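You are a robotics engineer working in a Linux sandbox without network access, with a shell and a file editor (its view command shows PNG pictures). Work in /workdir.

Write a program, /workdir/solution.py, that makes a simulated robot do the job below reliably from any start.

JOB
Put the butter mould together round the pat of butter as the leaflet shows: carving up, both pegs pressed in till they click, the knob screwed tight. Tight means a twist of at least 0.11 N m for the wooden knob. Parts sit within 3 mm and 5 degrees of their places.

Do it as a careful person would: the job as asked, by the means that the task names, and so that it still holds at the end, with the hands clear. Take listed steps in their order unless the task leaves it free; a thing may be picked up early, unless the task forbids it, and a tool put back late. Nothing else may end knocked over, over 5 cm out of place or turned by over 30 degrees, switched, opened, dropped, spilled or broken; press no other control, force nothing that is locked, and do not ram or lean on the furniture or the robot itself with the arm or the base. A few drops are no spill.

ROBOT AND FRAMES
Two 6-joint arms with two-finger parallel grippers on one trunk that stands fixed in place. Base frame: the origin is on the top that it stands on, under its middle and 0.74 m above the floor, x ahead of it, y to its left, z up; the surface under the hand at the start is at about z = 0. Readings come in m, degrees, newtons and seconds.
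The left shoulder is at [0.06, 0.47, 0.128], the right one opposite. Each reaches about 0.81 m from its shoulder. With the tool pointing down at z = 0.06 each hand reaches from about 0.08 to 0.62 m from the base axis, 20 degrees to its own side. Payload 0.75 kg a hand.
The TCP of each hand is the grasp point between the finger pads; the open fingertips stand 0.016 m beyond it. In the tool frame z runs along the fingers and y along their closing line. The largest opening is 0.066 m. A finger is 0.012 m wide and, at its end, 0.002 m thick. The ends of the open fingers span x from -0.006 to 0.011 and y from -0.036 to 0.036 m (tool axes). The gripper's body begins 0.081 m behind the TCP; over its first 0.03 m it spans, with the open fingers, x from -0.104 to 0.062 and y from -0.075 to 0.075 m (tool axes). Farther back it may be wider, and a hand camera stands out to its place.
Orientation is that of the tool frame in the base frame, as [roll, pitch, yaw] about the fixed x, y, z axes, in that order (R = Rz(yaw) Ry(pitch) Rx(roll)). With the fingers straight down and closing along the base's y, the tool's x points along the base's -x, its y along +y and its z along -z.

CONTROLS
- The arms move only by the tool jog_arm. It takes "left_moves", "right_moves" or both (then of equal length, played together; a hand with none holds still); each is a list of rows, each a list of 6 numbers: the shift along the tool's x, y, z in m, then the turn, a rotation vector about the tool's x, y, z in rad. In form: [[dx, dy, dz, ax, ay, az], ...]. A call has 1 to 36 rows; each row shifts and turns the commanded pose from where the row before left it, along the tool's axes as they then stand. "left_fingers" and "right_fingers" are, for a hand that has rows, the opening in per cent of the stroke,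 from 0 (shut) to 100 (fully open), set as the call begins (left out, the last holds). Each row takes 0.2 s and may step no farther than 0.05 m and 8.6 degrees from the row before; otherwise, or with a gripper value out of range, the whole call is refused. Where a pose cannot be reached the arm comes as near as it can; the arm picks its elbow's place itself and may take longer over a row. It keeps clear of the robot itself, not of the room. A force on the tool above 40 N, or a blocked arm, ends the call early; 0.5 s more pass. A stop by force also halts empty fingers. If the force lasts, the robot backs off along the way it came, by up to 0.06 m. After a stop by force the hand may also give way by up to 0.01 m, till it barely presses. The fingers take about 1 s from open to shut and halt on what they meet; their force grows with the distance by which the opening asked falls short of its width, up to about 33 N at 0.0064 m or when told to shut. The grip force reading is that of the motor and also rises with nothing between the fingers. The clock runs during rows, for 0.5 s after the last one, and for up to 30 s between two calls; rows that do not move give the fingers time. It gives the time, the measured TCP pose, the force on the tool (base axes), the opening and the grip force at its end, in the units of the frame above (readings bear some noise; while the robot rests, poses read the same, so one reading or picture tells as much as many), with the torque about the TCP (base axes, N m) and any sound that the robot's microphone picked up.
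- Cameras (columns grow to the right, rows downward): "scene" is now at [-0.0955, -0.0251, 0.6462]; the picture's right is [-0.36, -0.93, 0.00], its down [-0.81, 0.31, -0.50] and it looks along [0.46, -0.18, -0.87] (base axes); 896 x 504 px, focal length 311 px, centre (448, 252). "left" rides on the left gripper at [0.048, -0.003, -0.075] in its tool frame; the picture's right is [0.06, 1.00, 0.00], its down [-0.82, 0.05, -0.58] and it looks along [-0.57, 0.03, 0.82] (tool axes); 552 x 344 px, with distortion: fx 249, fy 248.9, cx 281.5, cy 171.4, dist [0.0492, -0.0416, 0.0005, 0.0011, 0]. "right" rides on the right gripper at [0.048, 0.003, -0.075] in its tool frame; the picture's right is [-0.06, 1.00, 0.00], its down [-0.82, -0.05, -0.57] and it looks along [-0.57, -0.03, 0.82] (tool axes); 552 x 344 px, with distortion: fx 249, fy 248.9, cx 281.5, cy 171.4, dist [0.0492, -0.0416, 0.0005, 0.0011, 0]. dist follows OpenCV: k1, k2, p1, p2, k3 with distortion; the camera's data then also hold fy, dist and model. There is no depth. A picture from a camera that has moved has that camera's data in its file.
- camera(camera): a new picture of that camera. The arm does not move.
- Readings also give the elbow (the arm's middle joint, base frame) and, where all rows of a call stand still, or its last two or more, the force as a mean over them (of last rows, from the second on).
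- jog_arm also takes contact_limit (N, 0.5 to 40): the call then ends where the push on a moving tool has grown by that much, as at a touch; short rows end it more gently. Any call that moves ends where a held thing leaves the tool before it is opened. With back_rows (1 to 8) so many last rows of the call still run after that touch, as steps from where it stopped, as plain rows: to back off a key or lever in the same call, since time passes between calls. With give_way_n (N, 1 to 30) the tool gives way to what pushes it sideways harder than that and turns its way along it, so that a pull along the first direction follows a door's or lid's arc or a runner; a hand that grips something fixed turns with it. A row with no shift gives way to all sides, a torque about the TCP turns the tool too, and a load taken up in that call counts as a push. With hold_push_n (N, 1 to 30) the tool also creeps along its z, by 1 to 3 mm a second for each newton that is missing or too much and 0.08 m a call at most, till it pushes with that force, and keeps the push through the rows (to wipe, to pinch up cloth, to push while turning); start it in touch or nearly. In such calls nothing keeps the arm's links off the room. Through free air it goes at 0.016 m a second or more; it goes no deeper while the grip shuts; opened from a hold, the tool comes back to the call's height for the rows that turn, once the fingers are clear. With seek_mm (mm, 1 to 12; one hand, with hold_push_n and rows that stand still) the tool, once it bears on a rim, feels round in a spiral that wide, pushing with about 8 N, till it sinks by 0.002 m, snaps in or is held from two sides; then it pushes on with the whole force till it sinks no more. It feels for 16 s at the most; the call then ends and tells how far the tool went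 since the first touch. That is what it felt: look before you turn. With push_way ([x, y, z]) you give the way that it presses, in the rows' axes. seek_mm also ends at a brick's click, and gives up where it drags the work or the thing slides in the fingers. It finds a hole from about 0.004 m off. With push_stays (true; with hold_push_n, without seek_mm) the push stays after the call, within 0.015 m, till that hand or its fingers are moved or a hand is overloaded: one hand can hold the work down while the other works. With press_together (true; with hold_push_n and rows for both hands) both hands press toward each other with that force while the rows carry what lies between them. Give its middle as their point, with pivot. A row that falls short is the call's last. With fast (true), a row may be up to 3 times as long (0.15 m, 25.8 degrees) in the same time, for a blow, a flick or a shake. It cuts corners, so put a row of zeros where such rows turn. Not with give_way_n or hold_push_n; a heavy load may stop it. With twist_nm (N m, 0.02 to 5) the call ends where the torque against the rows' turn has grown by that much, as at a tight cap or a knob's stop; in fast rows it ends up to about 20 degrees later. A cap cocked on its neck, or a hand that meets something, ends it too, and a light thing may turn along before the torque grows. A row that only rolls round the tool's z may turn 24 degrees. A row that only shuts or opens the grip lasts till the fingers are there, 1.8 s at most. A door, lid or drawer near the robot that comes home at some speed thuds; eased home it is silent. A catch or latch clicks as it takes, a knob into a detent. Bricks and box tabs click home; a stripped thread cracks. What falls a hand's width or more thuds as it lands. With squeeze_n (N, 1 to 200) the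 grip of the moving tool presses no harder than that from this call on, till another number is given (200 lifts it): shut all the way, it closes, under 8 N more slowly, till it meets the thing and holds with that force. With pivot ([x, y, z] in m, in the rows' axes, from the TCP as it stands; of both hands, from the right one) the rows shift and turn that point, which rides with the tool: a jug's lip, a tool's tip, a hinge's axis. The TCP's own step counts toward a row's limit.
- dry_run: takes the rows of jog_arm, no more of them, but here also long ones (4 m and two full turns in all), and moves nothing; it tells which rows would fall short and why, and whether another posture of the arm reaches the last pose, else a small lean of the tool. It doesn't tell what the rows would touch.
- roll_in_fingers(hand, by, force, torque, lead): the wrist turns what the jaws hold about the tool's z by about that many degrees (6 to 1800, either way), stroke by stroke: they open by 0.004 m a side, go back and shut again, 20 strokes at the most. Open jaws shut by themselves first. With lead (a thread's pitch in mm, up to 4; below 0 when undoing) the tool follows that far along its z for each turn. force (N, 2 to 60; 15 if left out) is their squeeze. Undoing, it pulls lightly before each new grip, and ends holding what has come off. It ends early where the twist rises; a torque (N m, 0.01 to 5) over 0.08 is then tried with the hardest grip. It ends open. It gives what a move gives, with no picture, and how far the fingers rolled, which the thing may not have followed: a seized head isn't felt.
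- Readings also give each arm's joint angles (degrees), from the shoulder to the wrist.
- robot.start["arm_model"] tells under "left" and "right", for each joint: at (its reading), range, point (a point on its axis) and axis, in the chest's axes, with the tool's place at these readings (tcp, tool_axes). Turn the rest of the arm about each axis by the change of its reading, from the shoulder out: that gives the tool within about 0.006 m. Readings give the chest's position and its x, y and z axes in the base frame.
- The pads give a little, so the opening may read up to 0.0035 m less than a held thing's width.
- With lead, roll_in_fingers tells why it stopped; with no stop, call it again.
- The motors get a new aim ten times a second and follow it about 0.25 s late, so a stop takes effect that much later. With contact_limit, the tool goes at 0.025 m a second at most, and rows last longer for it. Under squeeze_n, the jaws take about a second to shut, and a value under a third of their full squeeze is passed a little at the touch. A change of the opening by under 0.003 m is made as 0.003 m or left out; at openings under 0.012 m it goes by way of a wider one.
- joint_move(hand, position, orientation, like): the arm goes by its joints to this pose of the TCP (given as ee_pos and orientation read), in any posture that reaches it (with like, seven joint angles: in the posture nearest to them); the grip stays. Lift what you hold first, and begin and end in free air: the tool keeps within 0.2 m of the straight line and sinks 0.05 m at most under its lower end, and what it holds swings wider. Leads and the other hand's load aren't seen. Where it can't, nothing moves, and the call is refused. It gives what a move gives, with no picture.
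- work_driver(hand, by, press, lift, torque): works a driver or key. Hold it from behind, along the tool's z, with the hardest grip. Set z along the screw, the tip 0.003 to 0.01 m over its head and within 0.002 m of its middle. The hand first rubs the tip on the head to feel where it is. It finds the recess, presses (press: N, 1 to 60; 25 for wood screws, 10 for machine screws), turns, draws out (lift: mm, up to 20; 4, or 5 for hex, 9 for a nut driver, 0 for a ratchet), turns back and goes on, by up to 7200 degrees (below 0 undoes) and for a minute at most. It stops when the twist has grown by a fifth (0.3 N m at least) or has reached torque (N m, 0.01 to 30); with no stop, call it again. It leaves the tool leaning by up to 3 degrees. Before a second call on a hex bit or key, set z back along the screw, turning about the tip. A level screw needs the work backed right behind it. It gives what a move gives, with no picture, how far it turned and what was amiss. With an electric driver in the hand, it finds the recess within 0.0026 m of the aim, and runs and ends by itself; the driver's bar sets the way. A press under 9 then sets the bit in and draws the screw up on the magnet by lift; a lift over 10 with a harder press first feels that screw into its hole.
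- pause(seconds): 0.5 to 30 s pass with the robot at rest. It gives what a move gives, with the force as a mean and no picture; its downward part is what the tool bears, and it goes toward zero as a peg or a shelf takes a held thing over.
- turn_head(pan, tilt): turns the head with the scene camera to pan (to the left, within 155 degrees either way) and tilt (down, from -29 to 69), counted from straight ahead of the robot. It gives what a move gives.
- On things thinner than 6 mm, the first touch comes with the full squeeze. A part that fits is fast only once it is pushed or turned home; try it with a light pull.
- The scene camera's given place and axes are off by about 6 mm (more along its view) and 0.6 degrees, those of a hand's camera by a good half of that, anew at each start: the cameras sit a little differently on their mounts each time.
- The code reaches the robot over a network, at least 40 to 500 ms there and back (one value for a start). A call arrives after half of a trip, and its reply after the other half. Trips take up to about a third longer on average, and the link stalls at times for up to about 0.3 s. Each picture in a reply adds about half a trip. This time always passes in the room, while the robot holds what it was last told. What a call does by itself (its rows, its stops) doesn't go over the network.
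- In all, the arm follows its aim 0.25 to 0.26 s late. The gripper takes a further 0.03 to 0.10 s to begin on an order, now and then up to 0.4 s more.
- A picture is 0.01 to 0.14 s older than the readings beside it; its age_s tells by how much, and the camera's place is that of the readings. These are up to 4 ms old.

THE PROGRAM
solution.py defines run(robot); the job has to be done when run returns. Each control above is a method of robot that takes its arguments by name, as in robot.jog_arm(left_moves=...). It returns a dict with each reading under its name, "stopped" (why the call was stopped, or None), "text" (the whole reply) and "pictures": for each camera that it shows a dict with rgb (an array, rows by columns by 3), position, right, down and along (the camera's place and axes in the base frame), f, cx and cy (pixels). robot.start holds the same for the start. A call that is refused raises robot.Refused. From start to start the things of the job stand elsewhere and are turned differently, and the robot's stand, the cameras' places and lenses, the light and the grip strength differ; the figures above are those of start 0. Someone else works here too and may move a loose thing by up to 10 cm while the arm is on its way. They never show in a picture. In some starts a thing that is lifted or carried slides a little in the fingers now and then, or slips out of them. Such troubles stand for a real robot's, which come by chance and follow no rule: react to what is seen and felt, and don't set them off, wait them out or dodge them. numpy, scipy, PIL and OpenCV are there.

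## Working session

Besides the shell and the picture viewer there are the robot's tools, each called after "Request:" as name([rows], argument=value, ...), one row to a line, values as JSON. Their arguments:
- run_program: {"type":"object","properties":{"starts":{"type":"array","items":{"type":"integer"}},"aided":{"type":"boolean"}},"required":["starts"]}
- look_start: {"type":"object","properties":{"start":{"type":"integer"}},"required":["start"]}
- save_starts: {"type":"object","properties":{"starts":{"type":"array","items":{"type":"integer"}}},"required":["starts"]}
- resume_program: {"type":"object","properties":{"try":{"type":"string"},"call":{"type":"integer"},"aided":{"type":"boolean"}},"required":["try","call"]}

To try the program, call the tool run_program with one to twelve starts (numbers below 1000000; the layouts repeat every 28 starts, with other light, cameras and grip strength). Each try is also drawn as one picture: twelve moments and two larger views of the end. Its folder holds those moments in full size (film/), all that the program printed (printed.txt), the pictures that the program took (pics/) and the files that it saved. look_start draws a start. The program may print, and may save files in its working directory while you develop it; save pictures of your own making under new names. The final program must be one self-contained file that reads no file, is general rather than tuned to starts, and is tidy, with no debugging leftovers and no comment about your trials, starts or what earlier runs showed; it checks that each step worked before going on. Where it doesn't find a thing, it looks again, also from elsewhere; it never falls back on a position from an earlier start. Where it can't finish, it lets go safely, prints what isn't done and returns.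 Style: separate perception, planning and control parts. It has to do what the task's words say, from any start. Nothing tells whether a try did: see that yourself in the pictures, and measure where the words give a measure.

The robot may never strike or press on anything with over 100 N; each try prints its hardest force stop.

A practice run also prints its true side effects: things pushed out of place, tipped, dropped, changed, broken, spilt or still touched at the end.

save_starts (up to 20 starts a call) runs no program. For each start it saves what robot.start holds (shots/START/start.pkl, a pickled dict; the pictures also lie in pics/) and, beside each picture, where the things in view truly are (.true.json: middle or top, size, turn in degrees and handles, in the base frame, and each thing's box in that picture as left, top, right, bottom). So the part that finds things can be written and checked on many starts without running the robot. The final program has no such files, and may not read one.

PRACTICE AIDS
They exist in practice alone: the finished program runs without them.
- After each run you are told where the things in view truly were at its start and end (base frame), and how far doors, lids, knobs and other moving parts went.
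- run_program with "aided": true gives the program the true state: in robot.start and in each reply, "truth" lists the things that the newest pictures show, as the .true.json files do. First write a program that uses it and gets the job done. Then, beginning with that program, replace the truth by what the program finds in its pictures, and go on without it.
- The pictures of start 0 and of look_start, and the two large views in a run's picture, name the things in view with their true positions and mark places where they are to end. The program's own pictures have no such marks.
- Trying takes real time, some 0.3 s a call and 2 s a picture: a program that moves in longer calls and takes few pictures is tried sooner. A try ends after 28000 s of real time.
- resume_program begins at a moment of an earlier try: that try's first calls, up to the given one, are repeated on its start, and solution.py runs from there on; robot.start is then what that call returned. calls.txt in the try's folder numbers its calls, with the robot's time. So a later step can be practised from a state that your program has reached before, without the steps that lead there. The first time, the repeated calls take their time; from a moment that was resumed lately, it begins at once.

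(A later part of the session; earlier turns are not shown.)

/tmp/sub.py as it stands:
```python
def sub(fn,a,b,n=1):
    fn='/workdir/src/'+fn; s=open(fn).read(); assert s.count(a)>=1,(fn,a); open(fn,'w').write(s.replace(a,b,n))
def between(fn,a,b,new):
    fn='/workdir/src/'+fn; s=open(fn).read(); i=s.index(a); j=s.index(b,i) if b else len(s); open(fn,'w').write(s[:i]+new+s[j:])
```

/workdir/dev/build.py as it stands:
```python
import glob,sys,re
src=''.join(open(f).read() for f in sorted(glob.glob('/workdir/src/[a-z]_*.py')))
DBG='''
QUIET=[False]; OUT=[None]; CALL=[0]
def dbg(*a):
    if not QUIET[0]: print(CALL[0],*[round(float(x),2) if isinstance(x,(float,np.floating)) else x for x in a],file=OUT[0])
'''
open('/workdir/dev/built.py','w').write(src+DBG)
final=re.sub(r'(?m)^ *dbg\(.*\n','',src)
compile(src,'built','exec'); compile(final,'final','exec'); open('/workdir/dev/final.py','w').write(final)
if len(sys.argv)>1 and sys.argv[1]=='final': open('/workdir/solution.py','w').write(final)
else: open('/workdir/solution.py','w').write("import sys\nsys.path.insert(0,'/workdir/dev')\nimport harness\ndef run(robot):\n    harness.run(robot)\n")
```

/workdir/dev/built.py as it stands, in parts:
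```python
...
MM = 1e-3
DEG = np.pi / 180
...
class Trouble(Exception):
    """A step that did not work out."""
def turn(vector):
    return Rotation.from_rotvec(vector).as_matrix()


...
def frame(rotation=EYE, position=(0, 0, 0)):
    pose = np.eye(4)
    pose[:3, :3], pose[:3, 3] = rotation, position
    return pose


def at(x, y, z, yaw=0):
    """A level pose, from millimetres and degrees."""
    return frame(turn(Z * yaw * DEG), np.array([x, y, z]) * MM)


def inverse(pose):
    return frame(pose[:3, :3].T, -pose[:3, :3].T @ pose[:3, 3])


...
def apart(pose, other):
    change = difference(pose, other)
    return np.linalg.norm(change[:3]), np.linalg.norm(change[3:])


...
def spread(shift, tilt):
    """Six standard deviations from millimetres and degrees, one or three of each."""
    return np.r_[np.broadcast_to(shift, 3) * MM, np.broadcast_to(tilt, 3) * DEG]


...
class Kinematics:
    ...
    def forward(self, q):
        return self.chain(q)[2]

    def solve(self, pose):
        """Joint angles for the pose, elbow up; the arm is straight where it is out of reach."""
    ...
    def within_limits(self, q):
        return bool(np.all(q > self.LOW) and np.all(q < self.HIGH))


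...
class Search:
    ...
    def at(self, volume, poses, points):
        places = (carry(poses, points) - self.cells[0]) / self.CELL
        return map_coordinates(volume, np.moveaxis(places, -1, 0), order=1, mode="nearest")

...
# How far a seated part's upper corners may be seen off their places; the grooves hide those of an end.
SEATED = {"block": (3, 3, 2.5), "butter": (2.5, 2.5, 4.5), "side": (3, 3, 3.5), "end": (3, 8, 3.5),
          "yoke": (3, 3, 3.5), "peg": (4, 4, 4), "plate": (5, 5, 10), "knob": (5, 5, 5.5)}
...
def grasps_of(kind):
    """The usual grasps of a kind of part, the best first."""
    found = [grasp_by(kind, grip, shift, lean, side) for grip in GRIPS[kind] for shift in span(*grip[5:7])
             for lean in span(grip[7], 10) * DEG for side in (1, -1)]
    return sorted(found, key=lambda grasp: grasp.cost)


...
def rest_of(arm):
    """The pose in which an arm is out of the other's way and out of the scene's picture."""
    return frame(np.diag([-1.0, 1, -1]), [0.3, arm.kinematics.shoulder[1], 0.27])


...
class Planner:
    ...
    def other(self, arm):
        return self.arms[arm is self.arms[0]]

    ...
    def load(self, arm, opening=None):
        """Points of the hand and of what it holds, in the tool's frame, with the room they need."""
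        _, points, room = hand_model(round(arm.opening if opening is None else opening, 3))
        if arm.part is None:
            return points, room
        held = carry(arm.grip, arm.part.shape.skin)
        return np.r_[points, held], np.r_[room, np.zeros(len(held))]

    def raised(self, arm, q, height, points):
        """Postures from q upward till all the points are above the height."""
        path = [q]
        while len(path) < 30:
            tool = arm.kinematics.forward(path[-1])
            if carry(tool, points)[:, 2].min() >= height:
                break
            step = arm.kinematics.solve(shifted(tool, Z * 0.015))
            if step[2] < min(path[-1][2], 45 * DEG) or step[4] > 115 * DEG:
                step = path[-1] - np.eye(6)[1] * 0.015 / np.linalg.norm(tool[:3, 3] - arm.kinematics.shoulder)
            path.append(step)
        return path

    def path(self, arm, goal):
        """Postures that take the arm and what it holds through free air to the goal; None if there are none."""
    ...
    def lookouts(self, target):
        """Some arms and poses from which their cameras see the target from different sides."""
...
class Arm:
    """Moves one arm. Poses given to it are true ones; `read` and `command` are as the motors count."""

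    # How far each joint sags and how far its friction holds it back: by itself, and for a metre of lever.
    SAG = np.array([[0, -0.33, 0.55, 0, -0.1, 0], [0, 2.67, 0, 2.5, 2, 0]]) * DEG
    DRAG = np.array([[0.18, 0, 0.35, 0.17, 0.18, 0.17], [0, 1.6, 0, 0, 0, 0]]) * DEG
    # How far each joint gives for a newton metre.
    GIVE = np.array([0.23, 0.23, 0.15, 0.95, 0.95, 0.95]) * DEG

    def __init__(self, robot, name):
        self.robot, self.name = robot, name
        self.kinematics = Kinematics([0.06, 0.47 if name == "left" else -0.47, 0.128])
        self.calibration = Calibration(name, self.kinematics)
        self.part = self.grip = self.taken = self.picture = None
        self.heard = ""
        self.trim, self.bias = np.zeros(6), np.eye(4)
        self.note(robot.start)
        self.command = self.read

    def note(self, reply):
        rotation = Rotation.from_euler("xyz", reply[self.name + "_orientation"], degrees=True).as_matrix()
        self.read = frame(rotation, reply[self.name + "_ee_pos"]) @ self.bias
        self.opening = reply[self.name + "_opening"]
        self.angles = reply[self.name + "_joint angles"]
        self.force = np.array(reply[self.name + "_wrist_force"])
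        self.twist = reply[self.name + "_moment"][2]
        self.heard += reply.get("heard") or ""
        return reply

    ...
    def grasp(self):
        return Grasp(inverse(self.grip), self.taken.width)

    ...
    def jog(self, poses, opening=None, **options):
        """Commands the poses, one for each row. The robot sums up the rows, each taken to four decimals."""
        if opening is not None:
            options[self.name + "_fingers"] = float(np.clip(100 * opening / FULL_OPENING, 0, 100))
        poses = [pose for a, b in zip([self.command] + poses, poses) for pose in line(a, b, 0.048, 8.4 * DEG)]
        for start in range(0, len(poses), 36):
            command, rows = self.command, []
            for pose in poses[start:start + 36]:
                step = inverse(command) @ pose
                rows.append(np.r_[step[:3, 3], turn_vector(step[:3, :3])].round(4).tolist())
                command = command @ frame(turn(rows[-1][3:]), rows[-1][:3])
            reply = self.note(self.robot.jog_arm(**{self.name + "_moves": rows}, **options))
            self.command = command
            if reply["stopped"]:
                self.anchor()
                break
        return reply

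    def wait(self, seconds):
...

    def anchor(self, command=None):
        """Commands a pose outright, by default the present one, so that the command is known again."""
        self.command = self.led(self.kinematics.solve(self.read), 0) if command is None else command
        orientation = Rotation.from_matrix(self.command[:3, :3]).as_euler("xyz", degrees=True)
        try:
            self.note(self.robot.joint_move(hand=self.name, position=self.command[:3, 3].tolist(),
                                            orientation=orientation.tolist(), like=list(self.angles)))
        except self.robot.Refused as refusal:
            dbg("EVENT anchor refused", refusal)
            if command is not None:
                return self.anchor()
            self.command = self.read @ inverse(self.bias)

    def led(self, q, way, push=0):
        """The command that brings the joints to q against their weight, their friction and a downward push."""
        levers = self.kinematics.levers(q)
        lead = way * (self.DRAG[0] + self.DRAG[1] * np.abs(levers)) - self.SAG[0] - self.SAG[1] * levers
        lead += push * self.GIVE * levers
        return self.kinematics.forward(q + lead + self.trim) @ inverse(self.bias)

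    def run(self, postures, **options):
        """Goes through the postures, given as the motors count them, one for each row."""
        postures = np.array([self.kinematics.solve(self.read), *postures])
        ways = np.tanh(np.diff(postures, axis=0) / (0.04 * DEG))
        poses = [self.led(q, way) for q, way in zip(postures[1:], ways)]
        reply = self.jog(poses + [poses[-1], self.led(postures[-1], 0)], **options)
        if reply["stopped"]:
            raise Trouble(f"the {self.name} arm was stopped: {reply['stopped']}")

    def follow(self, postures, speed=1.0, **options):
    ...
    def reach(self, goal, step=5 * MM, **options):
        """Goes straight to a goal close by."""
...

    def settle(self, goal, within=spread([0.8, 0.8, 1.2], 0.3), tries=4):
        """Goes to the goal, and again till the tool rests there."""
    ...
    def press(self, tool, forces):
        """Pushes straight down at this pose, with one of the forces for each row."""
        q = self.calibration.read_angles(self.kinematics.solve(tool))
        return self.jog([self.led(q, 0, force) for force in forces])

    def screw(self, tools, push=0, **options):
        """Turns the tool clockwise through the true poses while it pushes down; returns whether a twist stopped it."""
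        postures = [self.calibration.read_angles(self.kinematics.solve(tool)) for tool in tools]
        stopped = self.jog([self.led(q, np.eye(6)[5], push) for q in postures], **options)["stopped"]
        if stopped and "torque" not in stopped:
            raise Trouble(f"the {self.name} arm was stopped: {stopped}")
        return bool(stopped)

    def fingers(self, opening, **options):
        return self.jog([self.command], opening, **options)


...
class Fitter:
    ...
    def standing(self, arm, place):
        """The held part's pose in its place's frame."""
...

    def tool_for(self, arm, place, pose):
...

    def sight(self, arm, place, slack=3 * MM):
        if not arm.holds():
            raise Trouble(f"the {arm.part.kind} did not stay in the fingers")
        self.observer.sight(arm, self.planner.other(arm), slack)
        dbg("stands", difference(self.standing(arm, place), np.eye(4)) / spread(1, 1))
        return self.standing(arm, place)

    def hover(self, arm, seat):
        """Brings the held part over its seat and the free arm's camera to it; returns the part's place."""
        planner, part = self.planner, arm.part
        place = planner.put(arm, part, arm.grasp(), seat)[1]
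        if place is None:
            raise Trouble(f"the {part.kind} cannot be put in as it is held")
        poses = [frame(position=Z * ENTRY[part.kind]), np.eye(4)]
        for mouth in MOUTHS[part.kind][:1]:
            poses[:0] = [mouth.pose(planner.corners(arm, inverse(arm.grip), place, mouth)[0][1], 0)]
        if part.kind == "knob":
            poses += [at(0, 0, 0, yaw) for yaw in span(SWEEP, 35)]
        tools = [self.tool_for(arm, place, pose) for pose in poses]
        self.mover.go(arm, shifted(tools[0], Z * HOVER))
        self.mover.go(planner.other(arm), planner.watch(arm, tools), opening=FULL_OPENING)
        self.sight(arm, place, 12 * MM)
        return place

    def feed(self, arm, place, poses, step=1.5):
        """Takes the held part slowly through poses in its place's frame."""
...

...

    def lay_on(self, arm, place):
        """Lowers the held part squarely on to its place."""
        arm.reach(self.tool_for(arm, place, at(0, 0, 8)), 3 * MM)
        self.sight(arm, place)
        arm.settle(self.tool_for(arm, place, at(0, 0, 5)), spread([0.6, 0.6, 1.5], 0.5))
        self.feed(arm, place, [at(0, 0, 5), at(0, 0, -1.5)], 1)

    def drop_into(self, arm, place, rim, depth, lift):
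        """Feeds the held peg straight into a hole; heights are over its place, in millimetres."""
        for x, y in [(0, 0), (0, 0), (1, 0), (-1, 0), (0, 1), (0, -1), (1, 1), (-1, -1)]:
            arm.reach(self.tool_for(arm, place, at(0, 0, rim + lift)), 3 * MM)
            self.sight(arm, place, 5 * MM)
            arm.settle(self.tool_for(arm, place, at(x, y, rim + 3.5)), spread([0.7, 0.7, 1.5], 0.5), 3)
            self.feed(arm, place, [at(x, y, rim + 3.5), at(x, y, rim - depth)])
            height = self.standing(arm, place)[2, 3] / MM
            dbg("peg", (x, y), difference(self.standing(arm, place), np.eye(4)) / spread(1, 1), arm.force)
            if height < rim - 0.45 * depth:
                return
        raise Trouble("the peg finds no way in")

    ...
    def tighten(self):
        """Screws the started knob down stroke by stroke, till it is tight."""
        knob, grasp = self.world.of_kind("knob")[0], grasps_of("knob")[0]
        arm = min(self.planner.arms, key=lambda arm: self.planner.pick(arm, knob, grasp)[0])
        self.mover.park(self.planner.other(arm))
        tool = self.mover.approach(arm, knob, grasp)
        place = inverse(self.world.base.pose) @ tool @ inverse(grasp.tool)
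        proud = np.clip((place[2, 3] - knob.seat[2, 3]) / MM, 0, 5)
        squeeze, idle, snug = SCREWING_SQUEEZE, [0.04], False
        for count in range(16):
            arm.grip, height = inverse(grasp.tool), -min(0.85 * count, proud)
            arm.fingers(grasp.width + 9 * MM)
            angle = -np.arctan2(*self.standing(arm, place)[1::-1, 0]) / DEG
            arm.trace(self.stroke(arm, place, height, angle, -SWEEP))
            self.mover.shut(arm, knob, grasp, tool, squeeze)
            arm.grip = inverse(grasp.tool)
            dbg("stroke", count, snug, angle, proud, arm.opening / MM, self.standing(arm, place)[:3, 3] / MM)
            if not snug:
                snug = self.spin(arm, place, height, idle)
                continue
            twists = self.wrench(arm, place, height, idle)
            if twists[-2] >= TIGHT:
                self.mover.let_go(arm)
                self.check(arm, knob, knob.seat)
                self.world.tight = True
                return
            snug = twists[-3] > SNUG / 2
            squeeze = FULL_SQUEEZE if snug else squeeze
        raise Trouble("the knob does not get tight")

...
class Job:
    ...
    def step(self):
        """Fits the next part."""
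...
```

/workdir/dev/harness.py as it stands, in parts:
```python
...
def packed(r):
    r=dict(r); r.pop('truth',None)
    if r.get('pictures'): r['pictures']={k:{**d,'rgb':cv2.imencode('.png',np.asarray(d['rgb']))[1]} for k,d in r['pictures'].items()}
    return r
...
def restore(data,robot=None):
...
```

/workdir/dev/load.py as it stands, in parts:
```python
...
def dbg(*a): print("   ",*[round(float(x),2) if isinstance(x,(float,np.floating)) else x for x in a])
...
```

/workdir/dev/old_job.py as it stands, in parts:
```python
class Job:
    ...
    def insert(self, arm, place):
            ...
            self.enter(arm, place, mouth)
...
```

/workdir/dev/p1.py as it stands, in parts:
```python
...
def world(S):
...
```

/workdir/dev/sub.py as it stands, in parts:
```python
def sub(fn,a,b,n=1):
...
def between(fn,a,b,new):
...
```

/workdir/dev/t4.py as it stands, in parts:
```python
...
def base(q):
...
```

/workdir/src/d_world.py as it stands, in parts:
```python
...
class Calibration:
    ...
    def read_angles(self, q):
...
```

```bash
cd /workdir; cat > /tmp/e2.py <<'E'
exec(open('/workdir/dev/sub.py').read())
sub('g_arm','''        self.angles = reply[self.name + "_joint angles"]
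''','')
sub('g_arm','''        """Commands the poses, one for each row. The robot sums up the rows, each taken to four decimals."""
''','''        """Commands the poses, one for each row; returns why the arm did not get through them, if it did not.

        The robot sums up the rows, each taken to four decimals.
        """
''')
sub('g_arm','''            if reply["stopped"]:
                self.anchor()
                break
        return reply
''','''            if reply["stopped"] or "out of reach" in reply["text"]:
                self.anchor()
                return reply["stopped"] or "a pose is out of reach"
        return None
''')
between('g_arm','    def anchor(self, command=None):','    def led(self','''    def anchor(self, command=None):
        """Commands a pose outright, by default the present one, so that the command is known again."""
        q = self.kinematics.solve(self.read)
        self.command = self.led(q.clip(-173 * DEG, 173 * DEG), 0) if command is None else command
        orientation = Rotation.from_matrix(self.command[:3, :3]).as_euler("xyz", degrees=True)
        posture = np.insert(q * self.SIGNS[self.name] / DEG, 2, 0)
        try:
            self.note(self.robot.joint_move(hand=self.name, position=self.command[:3, 3].tolist(),
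                                            orientation=orientation.tolist(), like=posture.tolist()))
        except self.robot.Refused:
            dbg("EVENT anchor refused")
            if command is None:
                self.command = self.read @ inverse(self.bias)
            else:
                self.anchor()

''')
sub('g_arm','''    GIVE = np.array([0.23, 0.23, 0.15, 0.95, 0.95, 0.95]) * DEG
''','''    GIVE = np.array([0.23, 0.23, 0.15, 0.95, 0.95, 0.95]) * DEG
    # Which way round the robot counts each joint.
    SIGNS = {"left": [-1, 1, 1, -1, 1, -1], "right": [1] * 6}
''')
sub('g_arm','''        reply = self.jog(poses + [poses[-1], self.led(postures[-1], 0)], **options)
        if reply["stopped"]:
            raise Trouble(f"the {self.name} arm was stopped: {reply['stopped']}")
''','''        stopped = self.jog(poses + [poses[-1], self.led(postures[-1], 0)], **options)
        if stopped:
            raise Trouble(f"the {self.name} arm was stopped: {stopped}")
        if apart(self.read, poses[-1])[0] > 0.04:
            self.anchor()
            raise Trouble(f"the {self.name} arm is held back")
''')
sub('g_arm','''        return self.jog([self.led(q, 0, force) for force in forces])''','''        self.jog([self.led(q, 0, force) for force in forces])''')
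sub('g_arm','''for q in postures], **options)["stopped"]''','''for q in postures], **options)''')
sub('g_arm','''        return self.jog([self.command], opening, **options)''','''        self.jog([self.command], opening, **options)''')
sub('f_planning','''            if step[2] < min(path[-1][2], 45 * DEG) or step[4] > 115 * DEG:
''','''            stretched = step[2] < min(path[-1][2], 45 * DEG) or step[4] > 115 * DEG
            if stretched or not arm.kinematics.within_limits(arm.calibration.read_angles(step)):
''')
sub('f_planning','"butter": (2.5, 2.5, 4.5)','"butter": (2, 2, 4.5)')
between('h_job','    def lay_on(self, arm, place):','    def drop_into(','''    def lay_on(self, arm, place):
        """Lowers the held part squarely on to its place; where it lands beside that, it is aimed off by as much."""
        arm.reach(self.tool_for(arm, place, at(0, 0, 9)), 3 * MM)
        self.sight(arm, place)
        aim = np.zeros(2)
        for within in (0.7, 0.7, 0.9, 1.1, 1.3, 1.5):
            arm.settle(self.tool_for(arm, place, at(*aim, 5)), spread([1, 1, 2.5], 0.5), 2)
            self.feed(arm, place, [at(*aim, 5), at(*aim, -1.5)], 1)
            miss = self.standing(arm, place)[:2, 3] / MM
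            dbg("landed", miss)
            if np.linalg.norm(miss) < within:
                return
            aim -= 0.6 * miss

''')
sub('h_job','''    def sight(self, arm, place, slack=3 * MM):''','''    def mid_roll(self, arm, place):
        """A round part's place, turned so that the hand that holds it there can roll as far either way."""
        q = arm.calibration.read_angles(arm.kinematics.solve(self.tool_for(arm, place, np.eye(4))))
        return place @ frame(turn(Z * q[5]))

    def sight(self, arm, place, slack=3 * MM):''')
sub('h_job','''        if part.kind == "knob":
            poses += [at(''','''        if part.kind == "knob":
            place = self.mid_roll(arm, place)
            poses += [at(''')
sub('h_job','''        place = inverse(self.world.base.pose) @ tool @ inverse(grasp.tool)
        proud''','''        arm.grip = inverse(grasp.tool)
        place = self.mid_roll(arm, inverse(self.world.base.pose) @ tool @ arm.grip)
        proud''')
E
python /tmp/e2.py; python dev/build.py; python dev/lint.py; cat dev/sub.py; grep -n "EVENT" runs/057_start114/dbg.txt; cat > /tmp/t14.py <<'E'
exec(open('/workdir/dev/load.py').read())
import harness,built
for run in ('058_start151','059_start152','059_start158'):
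    n,snap=pickle.load(open(f'runs/{run}/ck_last.pkl','rb')); job=harness.restore(snap)
    for arm in job.arms:
        g=built.grasps_of('knob')[0]; arm.grip=inverse(g.tool)
        for yaw in (0,100,200,300):
            pl=job.fitter.mid_roll(arm,at(0,0,94,yaw))
            print(run,arm.name,[round(arm.calibration.read_angles(arm.kinematics.solve(job.fitter.tool_for(arm,pl,at(0,0,0,y))))[5]/DEG,1) for y in (-140,0,140)])
E
python /tmp/t14.py
```

```text
undefined set()
unused set()
long [] 2657
def sub(fn,a,b,n=1):
    fn='/workdir/src/'+fn.replace('.py','')+'.py'; s=open(fn).read(); assert s.count(a)>=1,(fn,a); open(fn,'w').write(s.replace(a,b,n))
def between(fn,a,b,new):
    fn='/workdir/src/'+fn.replace('.py','')+'.py'; s=open(fn).read(); i=s.index(a); j=s.index(b,i) if b else len(s); open(fn,'w').write(s[:i]+new+s[j:])
138:1198 EVENT jog_arm stopped in row 4 (left hand): the torque grew by the amount asked; the commanded pose is now the measured one None
058_start151 left [np.float64(140.0), np.float64(-0.0), np.float64(-140.0)]
058_start151 left [np.float64(140.0), np.float64(0.0), np.float64(-140.0)]
058_start151 left [np.float64(140.0), np.float64(0.0), np.float64(-140.0)]
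058_start151 left [np.float64(140.0), np.float64(0.0), np.float64(-140.0)]
058_start151 right [np.float64(140.0), np.float64(-0.0), np.float64(-140.0)]
058_start151 right [np.float64(140.0), np.float64(0.0), np.float64(-140.0)]
058_start151 right [np.float64(140.0), np.float64(-0.0), np.float64(-140.0)]
058_start151 right [np.float64(140.0), np.float64(0.0), np.float64(-140.0)]
059_start152 left [np.float64(140.0), np.float64(0.0), np.float64(-140.0)]
059_start152 left [np.float64(140.0), np.float64(-0.0), np.float64(-140.0)]
059_start152 left [np.float64(140.0), np.float64(0.0), np.float64(-140.0)]
059_start152 left [np.float64(140.0), np.float64(-0.0), np.float64(-140.0)]
059_start152 right [np.float64(140.0), np.float64(0.0), np.float64(-140.0)]
059_start152 right [np.float64(140.0), np.float64(-0.0), np.float64(-140.0)]
059_start152 right [np.float64(140.0), np.float64(-0.0), np.float64(-140.0)]
059_start152 right [np.float64(140.0), np.float64(-0.0), np.float64(-140.0)]
059_start158 left [np.float64(140.0), np.float64(0.0), np.float64(-140.0)]
059_start158 left [np.float64(140.0), np.float64(-0.0), np.float64(-140.0)]
059_start158 left [np.float64(140.0), np.float64(0.0), np.float64(-140.0)]
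059_start158 left [np.float64(140.0), np.float64(0.0), np.float64(-140.0)]
059_start158 right [np.float64(140.0), np.float64(0.0), np.float64(-140.0)]
059_start158 right [np.float64(140.0), np.float64(-0.0), np.float64(-140.0)]
059_start158 right [np.float64(140.0), np.float64(-0.0), np.float64(-140.0)]
059_start158 right [np.float64(140.0), np.float64(0.0), np.float64(-140.0)]
```

```bash
cd /workdir; cat > /tmp/t15.py <<'E'
exec(open('/workdir/dev/load.py').read())
import harness,built
rng=np.random.default_rng(1); bad=0; tot=0; none=0
for run in ('058_start146','059_start158','058_start142'):
    n,snap=pickle.load(open(f'runs/{run}/ck_s1.pkl','rb')); job=harness.restore(snap)
    for k in range(8):
        spot=np.r_[rng.uniform([.1,-.4],[.48,.4]),.03]
        job.planner.unseen=[(built.SOMEWHERE,frame(position=spot))]
        for a in job.arms: a.read=built.rest_of(a)
        for arm,view in job.planner.lookouts(spot):
            o=job.planner.other(arm); o.read=built.rest_of(o)
            path=job.planner.path(arm,view); tot+=1
            if path is None: none+=1; continue
            P=np.array([arm.calibration.read_angles(q) for q in path])/DEG
            if np.abs(np.diff(P,axis=0)).max()>25 or np.abs(P[:,5]).max()>171 or P[:,4].min()<8: bad+=1; print(run,spot,np.abs(np.diff(P,axis=0)).max(0),P.min(0),P.max(0))
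            arm.read=arm.kinematics.forward(P[-1]*DEG)
print(tot,bad,none)
E
time python /tmp/t15.py
```

```text
120 0 0
real	0m21.684s
user	0m21.661s
sys	0m0.078s
```

```bash
cd /workdir; sed -i "s/r=dict(r); r.pop('truth',None)/r=dict(r)/" dev/harness.py
```

```text
(no output)
```

Request:
run_program(starts=[164,165,166,167,168,169,170,171,172,173,174,175], aided=true)

```text
start 164: the program ran to its end; ended at 2234 s after 1108 calls; force stops 0; side effects: none; picture: runs/060_start164/film.png
truly, at the start (base frame, m): butter mould base middle [0.315, 0.09, 0.022], turned -90.0 degrees; carved print block middle [0.217, 0.341, 0.016], turned -107.0 degrees; butter pat middle [0.528, 0.037, 0.032], turned 80.0 degrees; grooved side board middle [0.423, -0.145, 0.052], turned -90.0 degrees; grooved side board middle [0.487, -0.145, 0.052], turned -90.0 degrees; end board middle [0.295, -0.071, 0.043], turned -90.0 degrees; end board middle [0.295, -0.119, 0.043], turned -90.0 degrees; clamp yoke middle [0.191, 0.006, 0.017], turned 172.0 degrees; clamp yoke middle [0.28, -0.351, 0.008], turned 94.0 degrees; press plate middle [0.48, 0.29, 0.022], turned -90.0 degrees; locking peg middle [0.465, 0.118, 0.06], turned -90.0 degrees; locking peg middle [0.465, 0.062, 0.06], turned -90.0 degrees; wooden knob middle [0.358, 0.481, 0.028], turned 157.0 degrees; work board middle [0.38, 0.09, 0.024], turned -90.0 degrees; butter mould leaflet middle [0.645, 0.36, 0.133], turned -90.0 degrees
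truly, at the end (base frame, m): butter mould base middle [0.288, 0.1, 0.022], turned -95.0 degrees; carved print block middle [0.287, 0.1, 0.034], turned 85.0 degrees; grooved side board middle [0.252, 0.103, 0.058], turned -96.0 degrees; grooved side board middle [0.324, 0.096, 0.058], turned 84.0 degrees; end board middle [0.294, 0.154, 0.063], turned 84.0 degrees; end board middle [0.283, 0.046, 0.063], turned -96.0 degrees; clamp yoke middle [0.295, 0.173, 0.083], turned -96.0 degrees; clamp yoke middle [0.281, 0.027, 0.083], turned -96.0 degrees; press plate middle [0.288, 0.1, 0.09], turned -97.0 degrees; locking peg middle [0.295, 0.173, 0.068], turned -145.0 degrees; locking peg middle [0.281, 0.027, 0.068], turned -107.0 degrees; wooden knob middle [0.288, 0.1, 0.11], turned 56.0 degrees; butter mould leaflet middle [0.645, 0.36, 0.133], turned -90.0 degrees
Mishap: the block finds no way in.
Mishap: the block finds no way in.
Mishap: the block finds no way in.
Mishap: the butter cannot be gripped as planned.
Mishap: the butter cannot be gripped as planned.
Mishap: the right arm is held back.
Mishap: the butter does not sit in its place.
ALL DONE
[last call 1108 real 2047]

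start 165: the program ran to its end; ended at 1233 s after 691 calls; force stops 0; side effects: none; picture: runs/060_start165/film.png
truly, at the start (base frame, m): butter mould base middle [0.265, -0.01, 0.022], turned -90.0 degrees; carved print block middle [0.155, 0.061, 0.013], turned -86.0 degrees; butter pat middle [0.33, 0.19, 0.034], turned -90.0 degrees; grooved side board middle [0.373, -0.245, 0.052], turned -90.0 degrees; grooved side board middle [0.437, -0.245, 0.052], turned -90.0 degrees; end board middle [0.245, -0.171, 0.043], turned -90.0 degrees; end board middle [0.245, -0.219, 0.043], turned -90.0 degrees; clamp yoke middle [0.164, -0.277, 0.023], turned 102.0 degrees; clamp yoke middle [0.206, -0.38, 0.029], turned -176.0 degrees; press plate middle [0.43, 0.19, 0.022], turned -90.0 degrees; locking peg middle [0.415, 0.018, 0.06], turned -90.0 degrees; locking peg middle [0.415, -0.038, 0.06], turned -90.0 degrees; wooden knob middle [0.363, 0.298, 0.028], turned 180.0 degrees; work board middle [0.33, -0.01, 0.024], turned -90.0 degrees; butter mould leaflet middle [0.602, 0.265, 0.133], turned -90.0 degrees
truly, at the end (base frame, m): butter mould base middle [0.266, -0.012, 0.022], turned -90.0 degrees; grooved side board middle [0.23, -0.012, 0.058], turned -91.0 degrees; grooved side board middle [0.302, -0.013, 0.058], turned 89.0 degrees; end board middle [0.267, 0.042, 0.063], turned -91.0 degrees; end board middle [0.266, -0.067, 0.063], turned -91.0 degrees; clamp yoke middle [0.265, -0.085, 0.083], turned 89.0 degrees; clamp yoke middle [0.267, 0.061, 0.083], turned -91.0 degrees; press plate middle [0.266, -0.012, 0.09], turned -92.0 degrees; locking peg middle [0.267, 0.061, 0.068], turned -100.0 degrees; locking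 peg middle [0.265, -0.085, 0.068], turned -80.0 degrees; wooden knob middle [0.266, -0.012, 0.11], turned 68.0 degrees; butter mould leaflet middle [0.602, 0.265, 0.133], turned -90.0 degrees
Mishap: the block cannot be gripped as planned.
ALL DONE
[last call 691 real 1306]

start 166: the program ran to its end; ended at 1477 s after 695 calls; force stops 0; side effects: none; picture: runs/060_start166/film.png
truly, at the start (base frame, m): butter mould base middle [0.259, 0.002, 0.022], turned -20.0 degrees; carved print block middle [0.191, 0.332, 0.018], turned -67.0 degrees; butter pat middle [0.329, 0.211, 0.034], turned -175.0 degrees; grooved side board middle [0.367, -0.195, 0.052], turned -90.0 degrees; grooved side board middle [0.431, -0.195, 0.052], turned -90.0 degrees; end board middle [0.239, -0.121, 0.043], turned -90.0 degrees; end board middle [0.239, -0.169, 0.043], turned -90.0 degrees; clamp yoke middle [0.149, -0.225, 0.023], turned 106.0 degrees; clamp yoke middle [0.22, -0.38, 0.023], turned -11.0 degrees; press plate middle [0.423, 0.24, 0.022], turned -90.0 degrees; locking peg middle [0.408, 0.068, 0.06], turned -90.0 degrees; locking peg middle [0.408, 0.012, 0.06], turned -90.0 degrees; wooden knob middle [0.288, 0.312, 0.028], turned -97.0 degrees; work board middle [0.323, 0.04, 0.024], turned -90.0 degrees; butter mould leaflet middle [0.599, 0.292, 0.133], turned -91.0 degrees
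truly, at the end (base frame, m): butter mould base middle [0.258, 0.004, 0.022], turned -20.0 degrees; butter pat middle [0.258, 0.003, 0.06], turned 159.0 degrees; grooved side board middle [0.245, -0.03, 0.058], turned -21.0 degrees; grooved side board middle [0.27, 0.038, 0.058], turned 159.0 degrees; end board middle [0.207, 0.023, 0.063], turned -20.0 degrees; end board middle [0.308, -0.015, 0.063], turned -20.0 degrees; clamp yoke middle [0.189, 0.03, 0.083], turned 159.0 degrees; clamp yoke middle [0.326, -0.021, 0.083], turned 160.0 degrees; press plate middle [0.257, 0.005, 0.09], turned -22.0 degrees; locking peg middle [0.189, 0.029, 0.068], turned -110.0 degrees; locking peg middle [0.326, -0.021, 0.068], turned -89.0 degrees; wooden knob middle [0.257, 0.005, 0.11], turned 143.0 degrees; butter mould leaflet middle [0.599, 0.292, 0.133], turned -91.0 degrees
ALL DONE
[last call 695 real 1399]

start 167: the program ran to its end; ended at 1516 s after 708 calls; force stops 0; side effects: none; picture: runs/060_start167/film.png
truly, at the start (base frame, m): butter mould base middle [0.315, -0.01, 0.022], turned -90.0 degrees; carved print block middle [0.197, 0.017, 0.013], turned 97.0 degrees; butter pat middle [0.38, 0.19, 0.034], turned -90.0 degrees; grooved side board middle [0.423, -0.245, 0.052], turned -90.0 degrees; grooved side board middle [0.487, -0.245, 0.052], turned -90.0 degrees; end board middle [0.295, -0.171, 0.043], turned -90.0 degrees; end board middle [0.295, -0.219, 0.043], turned -90.0 degrees; clamp yoke middle [0.209, -0.204, 0.017], turned -177.0 degrees; clamp yoke middle [0.221, -0.348, 0.023], turned 11.0 degrees; press plate middle [0.493, 0.165, 0.022], turned 75.0 degrees; locking peg middle [0.465, 0.018, 0.06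], turned -90.0 degrees; locking peg middle [0.465, -0.038, 0.06], turned -90.0 degrees; wooden knob middle [0.401, 0.337, 0.028], turned -45.0 degrees; work board middle [0.38, -0.01, 0.024], turned -90.0 degrees; butter mould leaflet middle [0.645, 0.26, 0.133], turned -90.0 degrees
truly, at the end (base frame, m): butter mould base middle [0.315, -0.01, 0.022], turned -90.0 degrees; grooved side board middle [0.279, -0.01, 0.058], turned -91.0 degrees; grooved side board middle [0.351, -0.011, 0.058], turned 89.0 degrees; end board middle [0.315, 0.044, 0.063], turned -91.0 degrees; end board middle [0.314, -0.065, 0.063], turned -91.0 degrees; clamp yoke middle [0.314, -0.083, 0.083], turned 89.0 degrees; clamp yoke middle [0.316, 0.063, 0.083], turned 89.0 degrees; press plate middle [0.315, -0.011, 0.09], turned 88.0 degrees; locking peg middle [0.315, 0.063, 0.068], turned -101.0 degrees; locking peg middle [0.315, -0.083, 0.068], turned -78.0 degrees; wooden knob middle [0.315, -0.011, 0.11], turned -138.0 degrees; butter mould leaflet middle [0.645, 0.26, 0.133], turned -90.0 degrees
ALL DONE
[last call 708 real 1456]

start 168: the program ran to its end; ended at 1607 s after 769 calls; force stops 0; side effects: none; picture: runs/060_start168/film.png
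truly, at the start (base frame, m): butter mould base middle [0.315, -0.06, 0.022], turned -90.0 degrees; carved print block middle [0.235, 0.264, 0.018], turned 169.0 degrees; butter pat middle [0.385, 0.116, 0.034], turned 1.0 degrees; grooved side board middle [0.423, -0.295, 0.052], turned -90.0 degrees; grooved side board middle [0.487, -0.295, 0.052], turned -90.0 degrees; end board middle [0.295, -0.221, 0.043], turned -90.0 degrees; end board middle [0.295, -0.269, 0.043], turned -90.0 degrees; clamp yoke middle [0.19, -0.256, 0.023], turned 128.0 degrees; clamp yoke middle [0.272, -0.431, 0.029], turned 172.0 degrees; press plate middle [0.48, 0.14, 0.022], turned -90.0 degrees; locking peg middle [0.465, -0.032, 0.06], turned -90.0 degrees; locking peg middle [0.465, -0.088, 0.06], turned -90.0 degrees; wooden knob middle [0.401, 0.306, 0.028], turned -9.0 degrees; work board middle [0.38, -0.06, 0.024], turned -90.0 degrees; butter mould leaflet middle [0.645, 0.21, 0.133], turned -90.0 degrees
truly, at the end (base frame, m): butter mould base middle [0.311, -0.048, 0.022], turned -90.0 degrees; grooved side board middle [0.275, -0.047, 0.058], turned -91.0 degrees; grooved side board middle [0.347, -0.048, 0.058], turned 89.0 degrees; end board middle [0.311, 0.007, 0.063], turned -91.0 degrees; end board middle [0.31, -0.102, 0.063], turned -91.0 degrees; clamp yoke middle [0.31, -0.121, 0.083], turned 89.0 degrees; clamp yoke middle [0.311, 0.025, 0.083], turned 89.0 degrees; press plate middle [0.311, -0.048, 0.09], turned -92.0 degrees; locking peg middle [0.311, 0.025, 0.068], turned -79.0 degrees; locking peg middle [0.31, -0.121, 0.068], turned -76.0 degrees; wooden knob middle [0.311, -0.048, 0.11], turned -176.0 degrees
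ALL DONE
[last call 769 real 1557]

start 169: the program ran to its end; ended at 1342 s after 675 calls; force stops 0; side effects: none; picture: runs/060_start169/film.png
truly, at the start (base frame, m): butter mould base middle [0.265, -0.01, 0.022], turned -90.0 degrees; carved print block middle [0.188, 0.228, 0.018], turned -118.0 degrees; butter pat middle [0.33, 0.19, 0.034], turned -90.0 degrees; grooved side board middle [0.373, -0.245, 0.052], turned -90.0 degrees; grooved side board middle [0.437, -0.245, 0.052], turned -90.0 degrees; end board middle [0.245, -0.171, 0.043], turned -90.0 degrees; end board middle [0.245, -0.219, 0.043], turned -90.0 degrees; clamp yoke middle [0.149, -0.163, 0.017], turned 167.0 degrees; clamp yoke middle [0.176, -0.302, 0.029], turned -177.0 degrees; press plate middle [0.43, 0.19, 0.022], turned -90.0 degrees; locking peg middle [0.415, 0.018, 0.06], turned -90.0 degrees; locking peg middle [0.415, -0.038, 0.06], turned -90.0 degrees; wooden knob middle [0.432, 0.296, 0.028], turned -85.0 degrees; work board middle [0.33, -0.01, 0.024], turned -90.0 degrees; butter mould leaflet middle [0.595, 0.26, 0.133], turned -90.0 degrees
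truly, at the end (base frame, m): butter mould base middle [0.264, -0.01, 0.022], turned -90.0 degrees; grooved side board middle [0.228, -0.009, 0.058], turned -91.0 degrees; grooved side board middle [0.3, -0.01, 0.058], turned 89.0 degrees; end board middle [0.264, 0.045, 0.063], turned -91.0 degrees; end board middle [0.263, -0.064, 0.063], turned -91.0 degrees; clamp yoke middle [0.263, -0.083, 0.083], turned 89.0 degrees; clamp yoke middle [0.265, 0.063, 0.083], turned -90.0 degrees; press plate middle [0.264, -0.01, 0.09], turned -92.0 degrees; locking peg middle [0.264, 0.064, 0.068], turned -81.0 degrees; locking peg middle [0.264, -0.083, 0.068], turned -100.0 degrees; wooden knob middle [0.264, -0.01, 0.11], turned 169.0 degrees; butter mould leaflet middle [0.595, 0.26, 0.133], turned -90.0 degrees
ALL DONE
[last call 675 real 1388]

start 170: the program ran to its end; ended at 1367 s after 720 calls; force stops 0; side effects: none; picture: runs/060_start170/film.png
truly, at the start (base frame, m): butter mould base middle [0.255, 0.034, 0.022], turned -90.0 degrees; carved print block middle [0.212, 0.266, 0.018], turned 29.0 degrees; butter pat middle [0.383, -0.053, 0.032], turned -15.0 degrees; grooved side board middle [0.363, -0.201, 0.052], turned -90.0 degrees; grooved side board middle [0.427, -0.201, 0.052], turned -90.0 degrees; end board middle [0.235, -0.127, 0.043], turned -90.0 degrees; end board middle [0.235, -0.175, 0.043], turned -90.0 degrees; clamp yoke middle [0.138, -0.03, 0.023], turned -137.0 degrees; clamp yoke middle [0.123, -0.195, 0.023], turned 53.0 degrees; press plate middle [0.336, 0.238, 0.024], turned 53.0 degrees; locking peg middle [0.405, 0.062, 0.06], turned -90.0 degrees; locking peg middle [0.405, 0.006, 0.06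], turned -90.0 degrees; wooden knob middle [0.405, 0.362, 0.028], turned -38.0 degrees; work board middle [0.32, 0.034, 0.024], turned -90.0 degrees; butter mould leaflet middle [0.601, 0.306, 0.133], turned -90.0 degrees
truly, at the end (base frame, m): butter mould base middle [0.256, 0.032, 0.022], turned -90.0 degrees; grooved side board middle [0.22, 0.033, 0.058], turned -91.0 degrees; grooved side board middle [0.292, 0.032, 0.058], turned 89.0 degrees; end board middle [0.256, 0.087, 0.063], turned 89.0 degrees; end board middle [0.256, -0.022, 0.063], turned -91.0 degrees; clamp yoke middle [0.257, 0.106, 0.083], turned -91.0 degrees; clamp yoke middle [0.255, -0.04, 0.083], turned -91.0 degrees; press plate middle [0.256, 0.033, 0.09], turned 88.0 degrees; locking peg middle [0.257, 0.106, 0.068], turned -80.0 degrees; locking peg middle [0.255, -0.04, 0.068], turned -100.0 degrees; wooden knob middle [0.256, 0.033, 0.11], turned -19.0 degrees; butter mould leaflet middle [0.601, 0.306, 0.133], turned -90.0 degrees
Mishap: the butter does not sit in its place.
ALL DONE
[last call 720 real 1355]

start 171: the program ran to its end; ended at 1334 s after 752 calls; force stops 0; side effects: none; picture: runs/060_start171/film.png
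truly, at the start (base frame, m): butter mould base middle [0.31, 0.021, 0.022], turned -90.0 degrees; carved print block middle [0.179, 0.133, 0.013], turned 8.0 degrees; butter pat middle [0.376, 0.221, 0.034], turned -90.0 degrees; grooved side board middle [0.417, -0.214, 0.052], turned -90.0 degrees; grooved side board middle [0.481, -0.214, 0.052], turned -90.0 degrees; end board middle [0.289, -0.14, 0.043], turned -90.0 degrees; end board middle [0.289, -0.188, 0.043], turned -90.0 degrees; clamp yoke middle [0.236, -0.385, 0.017], turned -121.0 degrees; clamp yoke middle [0.195, -0.191, 0.017], turned 164.0 degrees; press plate middle [0.48, 0.107, 0.022], turned -4.0 degrees; locking peg middle [0.46, 0.049, 0.06], turned -90.0 degrees; locking peg middle [0.46, -0.007, 0.06], turned -90.0 degrees; wooden knob middle [0.44, 0.308, 0.028], turned 132.0 degrees; work board middle [0.375, 0.021, 0.024], turned -90.0 degrees; butter mould leaflet middle [0.654, 0.274, 0.133], turned -90.0 degrees
truly, at the end (base frame, m): butter mould base middle [0.31, 0.021, 0.022], turned -90.0 degrees; grooved side board middle [0.274, 0.021, 0.058], turned -91.0 degrees; grooved side board middle [0.346, 0.02, 0.058], turned 89.0 degrees; end board middle [0.311, 0.075, 0.063], turned 89.0 degrees; end board middle [0.309, -0.034, 0.063], turned -91.0 degrees; clamp yoke middle [0.311, 0.093, 0.083], turned 89.0 degrees; clamp yoke middle [0.309, -0.053, 0.083], turned 89.0 degrees; press plate middle [0.31, 0.02, 0.09], turned 88.0 degrees; locking peg middle [0.31, 0.094, 0.068], turned -102.0 degrees; locking peg middle [0.309, -0.053, 0.068], turned -99.0 degrees; wooden knob middle [0.31, 0.02, 0.11], turned 35.0 degrees; butter mould leaflet middle [0.654, 0.274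, 0.133], turned -90.0 degrees
ALL DONE
[last call 752 real 1429]

start 172: the program ran to its end; ended at 1500 s after 767 calls; force stops 0; side effects: none; picture: runs/060_start172/film.png
truly, at the start (base frame, m): butter mould base middle [0.315, -0.06, 0.022], turned -90.0 degrees; carved print block middle [0.233, 0.151, 0.018], turned -23.0 degrees; butter pat middle [0.401, 0.119, 0.034], turned 77.0 degrees; grooved side board middle [0.423, -0.295, 0.052], turned -90.0 degrees; grooved side board middle [0.487, -0.295, 0.052], turned -90.0 degrees; end board middle [0.295, -0.221, 0.043], turned -90.0 degrees; end board middle [0.295, -0.269, 0.043], turned -90.0 degrees; clamp yoke middle [0.243, -0.416, 0.029], turned -175.0 degrees; clamp yoke middle [0.189, -0.23, 0.017], turned -12.0 degrees; press plate middle [0.48, 0.14, 0.022], turned -90.0 degrees; locking peg middle [0.465, -0.032, 0.06], turned -90.0 degrees; locking peg middle [0.465, -0.088, 0.06], turned -90.0 degrees; wooden knob middle [0.402, 0.325, 0.028], turned 92.0 degrees; work board middle [0.38, -0.06, 0.024], turned -90.0 degrees; butter mould leaflet middle [0.645, 0.21, 0.133], turned -90.0 degrees
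truly, at the end (base frame, m): butter mould base middle [0.314, -0.057, 0.022], turned -90.0 degrees; grooved side board middle [0.278, -0.057, 0.058], turned -90.0 degrees; grooved side board middle [0.35, -0.057, 0.058], turned 90.0 degrees; end board middle [0.313, -0.003, 0.063], turned -90.0 degrees; end board middle [0.314, -0.111, 0.063], turned -90.0 degrees; clamp yoke middle [0.314, 0.016, 0.083], turned 90.0 degrees; clamp yoke middle [0.313, -0.13, 0.083], turned -90.0 degrees; press plate middle [0.314, -0.057, 0.09], turned 89.0 degrees; locking peg middle [0.314, 0.016, 0.068], turned -139.0 degrees; locking peg middle [0.314, -0.13, 0.068], turned -94.0 degrees; wooden knob middle [0.314, -0.057, 0.11], turned -69.0 degrees
Mishap: the left arm was stopped: stopped in row 7 (left hand): the held thing left the tool; the commanded pose is now the measured one.
Mishap: the plate is not where it was.
ALL DONE
[last call 767 real 1471]

start 173: the program ran to its end; ended at 1287 s after 697 calls; force stops 0; side effects: none; picture: runs/060_start173/film.png
truly, at the start (base frame, m): butter mould base middle [0.315, -0.01, 0.022], turned -90.0 degrees; carved print block middle [0.217, 0.21, 0.017], turned -18.0 degrees; butter pat middle [0.397, 0.163, 0.034], turned 74.0 degrees; grooved side board middle [0.423, -0.245, 0.052], turned -90.0 degrees; grooved side board middle [0.487, -0.245, 0.052], turned -90.0 degrees; end board middle [0.295, -0.171, 0.043], turned -90.0 degrees; end board middle [0.295, -0.219, 0.043], turned -90.0 degrees; clamp yoke middle [0.3, -0.29, 0.029], turned -90.0 degrees; clamp yoke middle [0.185, -0.152, 0.017], turned 15.0 degrees; press plate middle [0.48, 0.19, 0.022], turned -90.0 degrees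; locking peg middle [0.465, 0.018, 0.06], turned -90.0 degrees; locking peg middle [0.465, -0.038, 0.06], turned -90.0 degrees; wooden knob middle [0.428, 0.356, 0.028], turned 117.0 degrees; work board middle [0.38, -0.01, 0.024], turned -90.0 degrees; butter mould leaflet middle [0.645, 0.259, 0.133], turned -90.0 degrees
truly, at the end (base frame, m): butter mould base middle [0.314, -0.009, 0.022], turned -90.0 degrees; grooved side board middle [0.278, -0.009, 0.058], turned -91.0 degrees; grooved side board middle [0.35, -0.01, 0.058], turned 89.0 degrees; end board middle [0.315, 0.045, 0.063], turned -90.0 degrees; end board middle [0.314, -0.064, 0.063], turned -90.0 degrees; clamp yoke middle [0.313, -0.082, 0.083], turned -91.0 degrees; clamp yoke middle [0.315, 0.064, 0.083], turned 89.0 degrees; press plate middle [0.314, -0.01, 0.09], turned -92.0 degrees; locking peg middle [0.314, 0.064, 0.068], turned -100.0 degrees; locking peg middle [0.314, -0.082, 0.068], turned -99.0 degrees; wooden knob middle [0.314, -0.01, 0.11], turned 14.0 degrees; butter mould leaflet middle [0.645, 0.259, 0.133], turned -90.0 degrees
ALL DONE
[last call 697 real 1331]

start 174: the program ran to its end; ended at 1518 s after 739 calls; force stops 0; side effects: none; picture: runs/060_start174/film.png
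truly, at the start (base frame, m): butter mould base middle [0.265, -0.01, 0.022], turned -90.0 degrees; carved print block middle [0.188, 0.206, 0.018], turned 42.0 degrees; butter pat middle [0.342, 0.169, 0.034], turned -108.0 degrees; grooved side board middle [0.373, -0.245, 0.052], turned -90.0 degrees; grooved side board middle [0.437, -0.245, 0.052], turned -90.0 degrees; end board middle [0.245, -0.171, 0.043], turned -90.0 degrees; end board middle [0.245, -0.219, 0.043], turned -90.0 degrees; clamp yoke middle [0.156, -0.316, 0.017], turned -12.0 degrees; clamp yoke middle [0.25, -0.345, 0.029], turned -90.0 degrees; press plate middle [0.43, 0.19, 0.022], turned -90.0 degrees; locking peg middle [0.415, 0.018, 0.06], turned -90.0 degrees; locking peg middle [0.415, -0.038, 0.06], turned -90.0 degrees; wooden knob middle [0.298, 0.264, 0.028], turned 38.0 degrees; work board middle [0.33, -0.01, 0.024], turned -90.0 degrees; butter mould leaflet middle [0.595, 0.26, 0.133], turned -90.0 degrees
truly, at the end (base frame, m): butter mould base middle [0.265, -0.011, 0.022], turned -90.0 degrees; grooved side board middle [0.229, -0.01, 0.058], turned -91.0 degrees; grooved side board middle [0.301, -0.011, 0.058], turned 89.0 degrees; end board middle [0.265, 0.044, 0.063], turned -91.0 degrees; end board middle [0.264, -0.065, 0.063], turned -91.0 degrees; clamp yoke middle [0.264, -0.084, 0.083], turned -91.0 degrees; clamp yoke middle [0.266, 0.063, 0.083], turned 89.0 degrees; press plate middle [0.265, -0.011, 0.09], turned -92.0 degrees; locking peg middle [0.265, 0.063, 0.068], turned -82.0 degrees; locking peg middle [0.265, -0.084, 0.068], turned -79.0 degrees; wooden knob middle [0.265, -0.011, 0.11], turned -82.0 degrees; butter mould leaflet middle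 [0.595, 0.26, 0.133], turned -90.0 degrees
Mishap: the knob is not where it was.
ALL DONE
[last call 739 real 1457]

start 175: the program ran to its end; ended at 1449 s after 817 calls; force stops 0; side effects: none; picture: runs/060_start175/film.png
truly, at the start (base frame, m): butter mould base middle [0.315, 0.04, 0.022], turned -90.0 degrees; carved print block middle [0.241, 0.383, 0.018], turned 127.0 degrees; butter pat middle [0.38, 0.24, 0.034], turned -90.0 degrees; grooved side board middle [0.423, -0.195, 0.052], turned -90.0 degrees; grooved side board middle [0.487, -0.195, 0.052], turned -90.0 degrees; end board middle [0.295, -0.121, 0.043], turned -90.0 degrees; end board middle [0.295, -0.169, 0.043], turned -90.0 degrees; clamp yoke middle [0.194, -0.23, 0.017], turned 15.0 degrees; clamp yoke middle [0.217, -0.325, 0.023], turned 107.0 degrees; press plate middle [0.479, 0.147, 0.022], turned -135.0 degrees; locking peg middle [0.465, 0.068, 0.06], turned -90.0 degrees; locking peg middle [0.465, 0.012, 0.06], turned -90.0 degrees; wooden knob middle [0.331, 0.44, 0.028], turned -79.0 degrees; work board middle [0.38, 0.04, 0.024], turned -90.0 degrees; butter mould leaflet middle [0.645, 0.31, 0.133], turned -90.0 degrees
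truly, at the end (base frame, m): butter mould base middle [0.313, 0.042, 0.022], turned -90.0 degrees; carved print block middle [0.313, 0.042, 0.034], turned 90.0 degrees; grooved side board middle [0.277, 0.043, 0.058], turned -90.0 degrees; grooved side board middle [0.349, 0.042, 0.058], turned 89.0 degrees; end board middle [0.313, 0.097, 0.063], turned 90.0 degrees; end board middle [0.312, -0.012, 0.063], turned -90.0 degrees; clamp yoke middle [0.313, 0.115, 0.083], turned 90.0 degrees; clamp yoke middle [0.312, -0.03, 0.083], turned 90.0 degrees; press plate middle [0.313, 0.042, 0.09], turned 88.0 degrees; locking peg middle [0.313, 0.115, 0.068], turned -83.0 degrees; locking peg middle [0.312, -0.03, 0.068], turned -102.0 degrees; wooden knob middle [0.313, 0.042, 0.11], turned 179.0 degrees; butter mould leaflet middle [0.645, 0.31, 0.133], turned -90.0 degrees
Mishap: the end does not sit in its place.
ALL DONE
[last call 817 real 1499]
```

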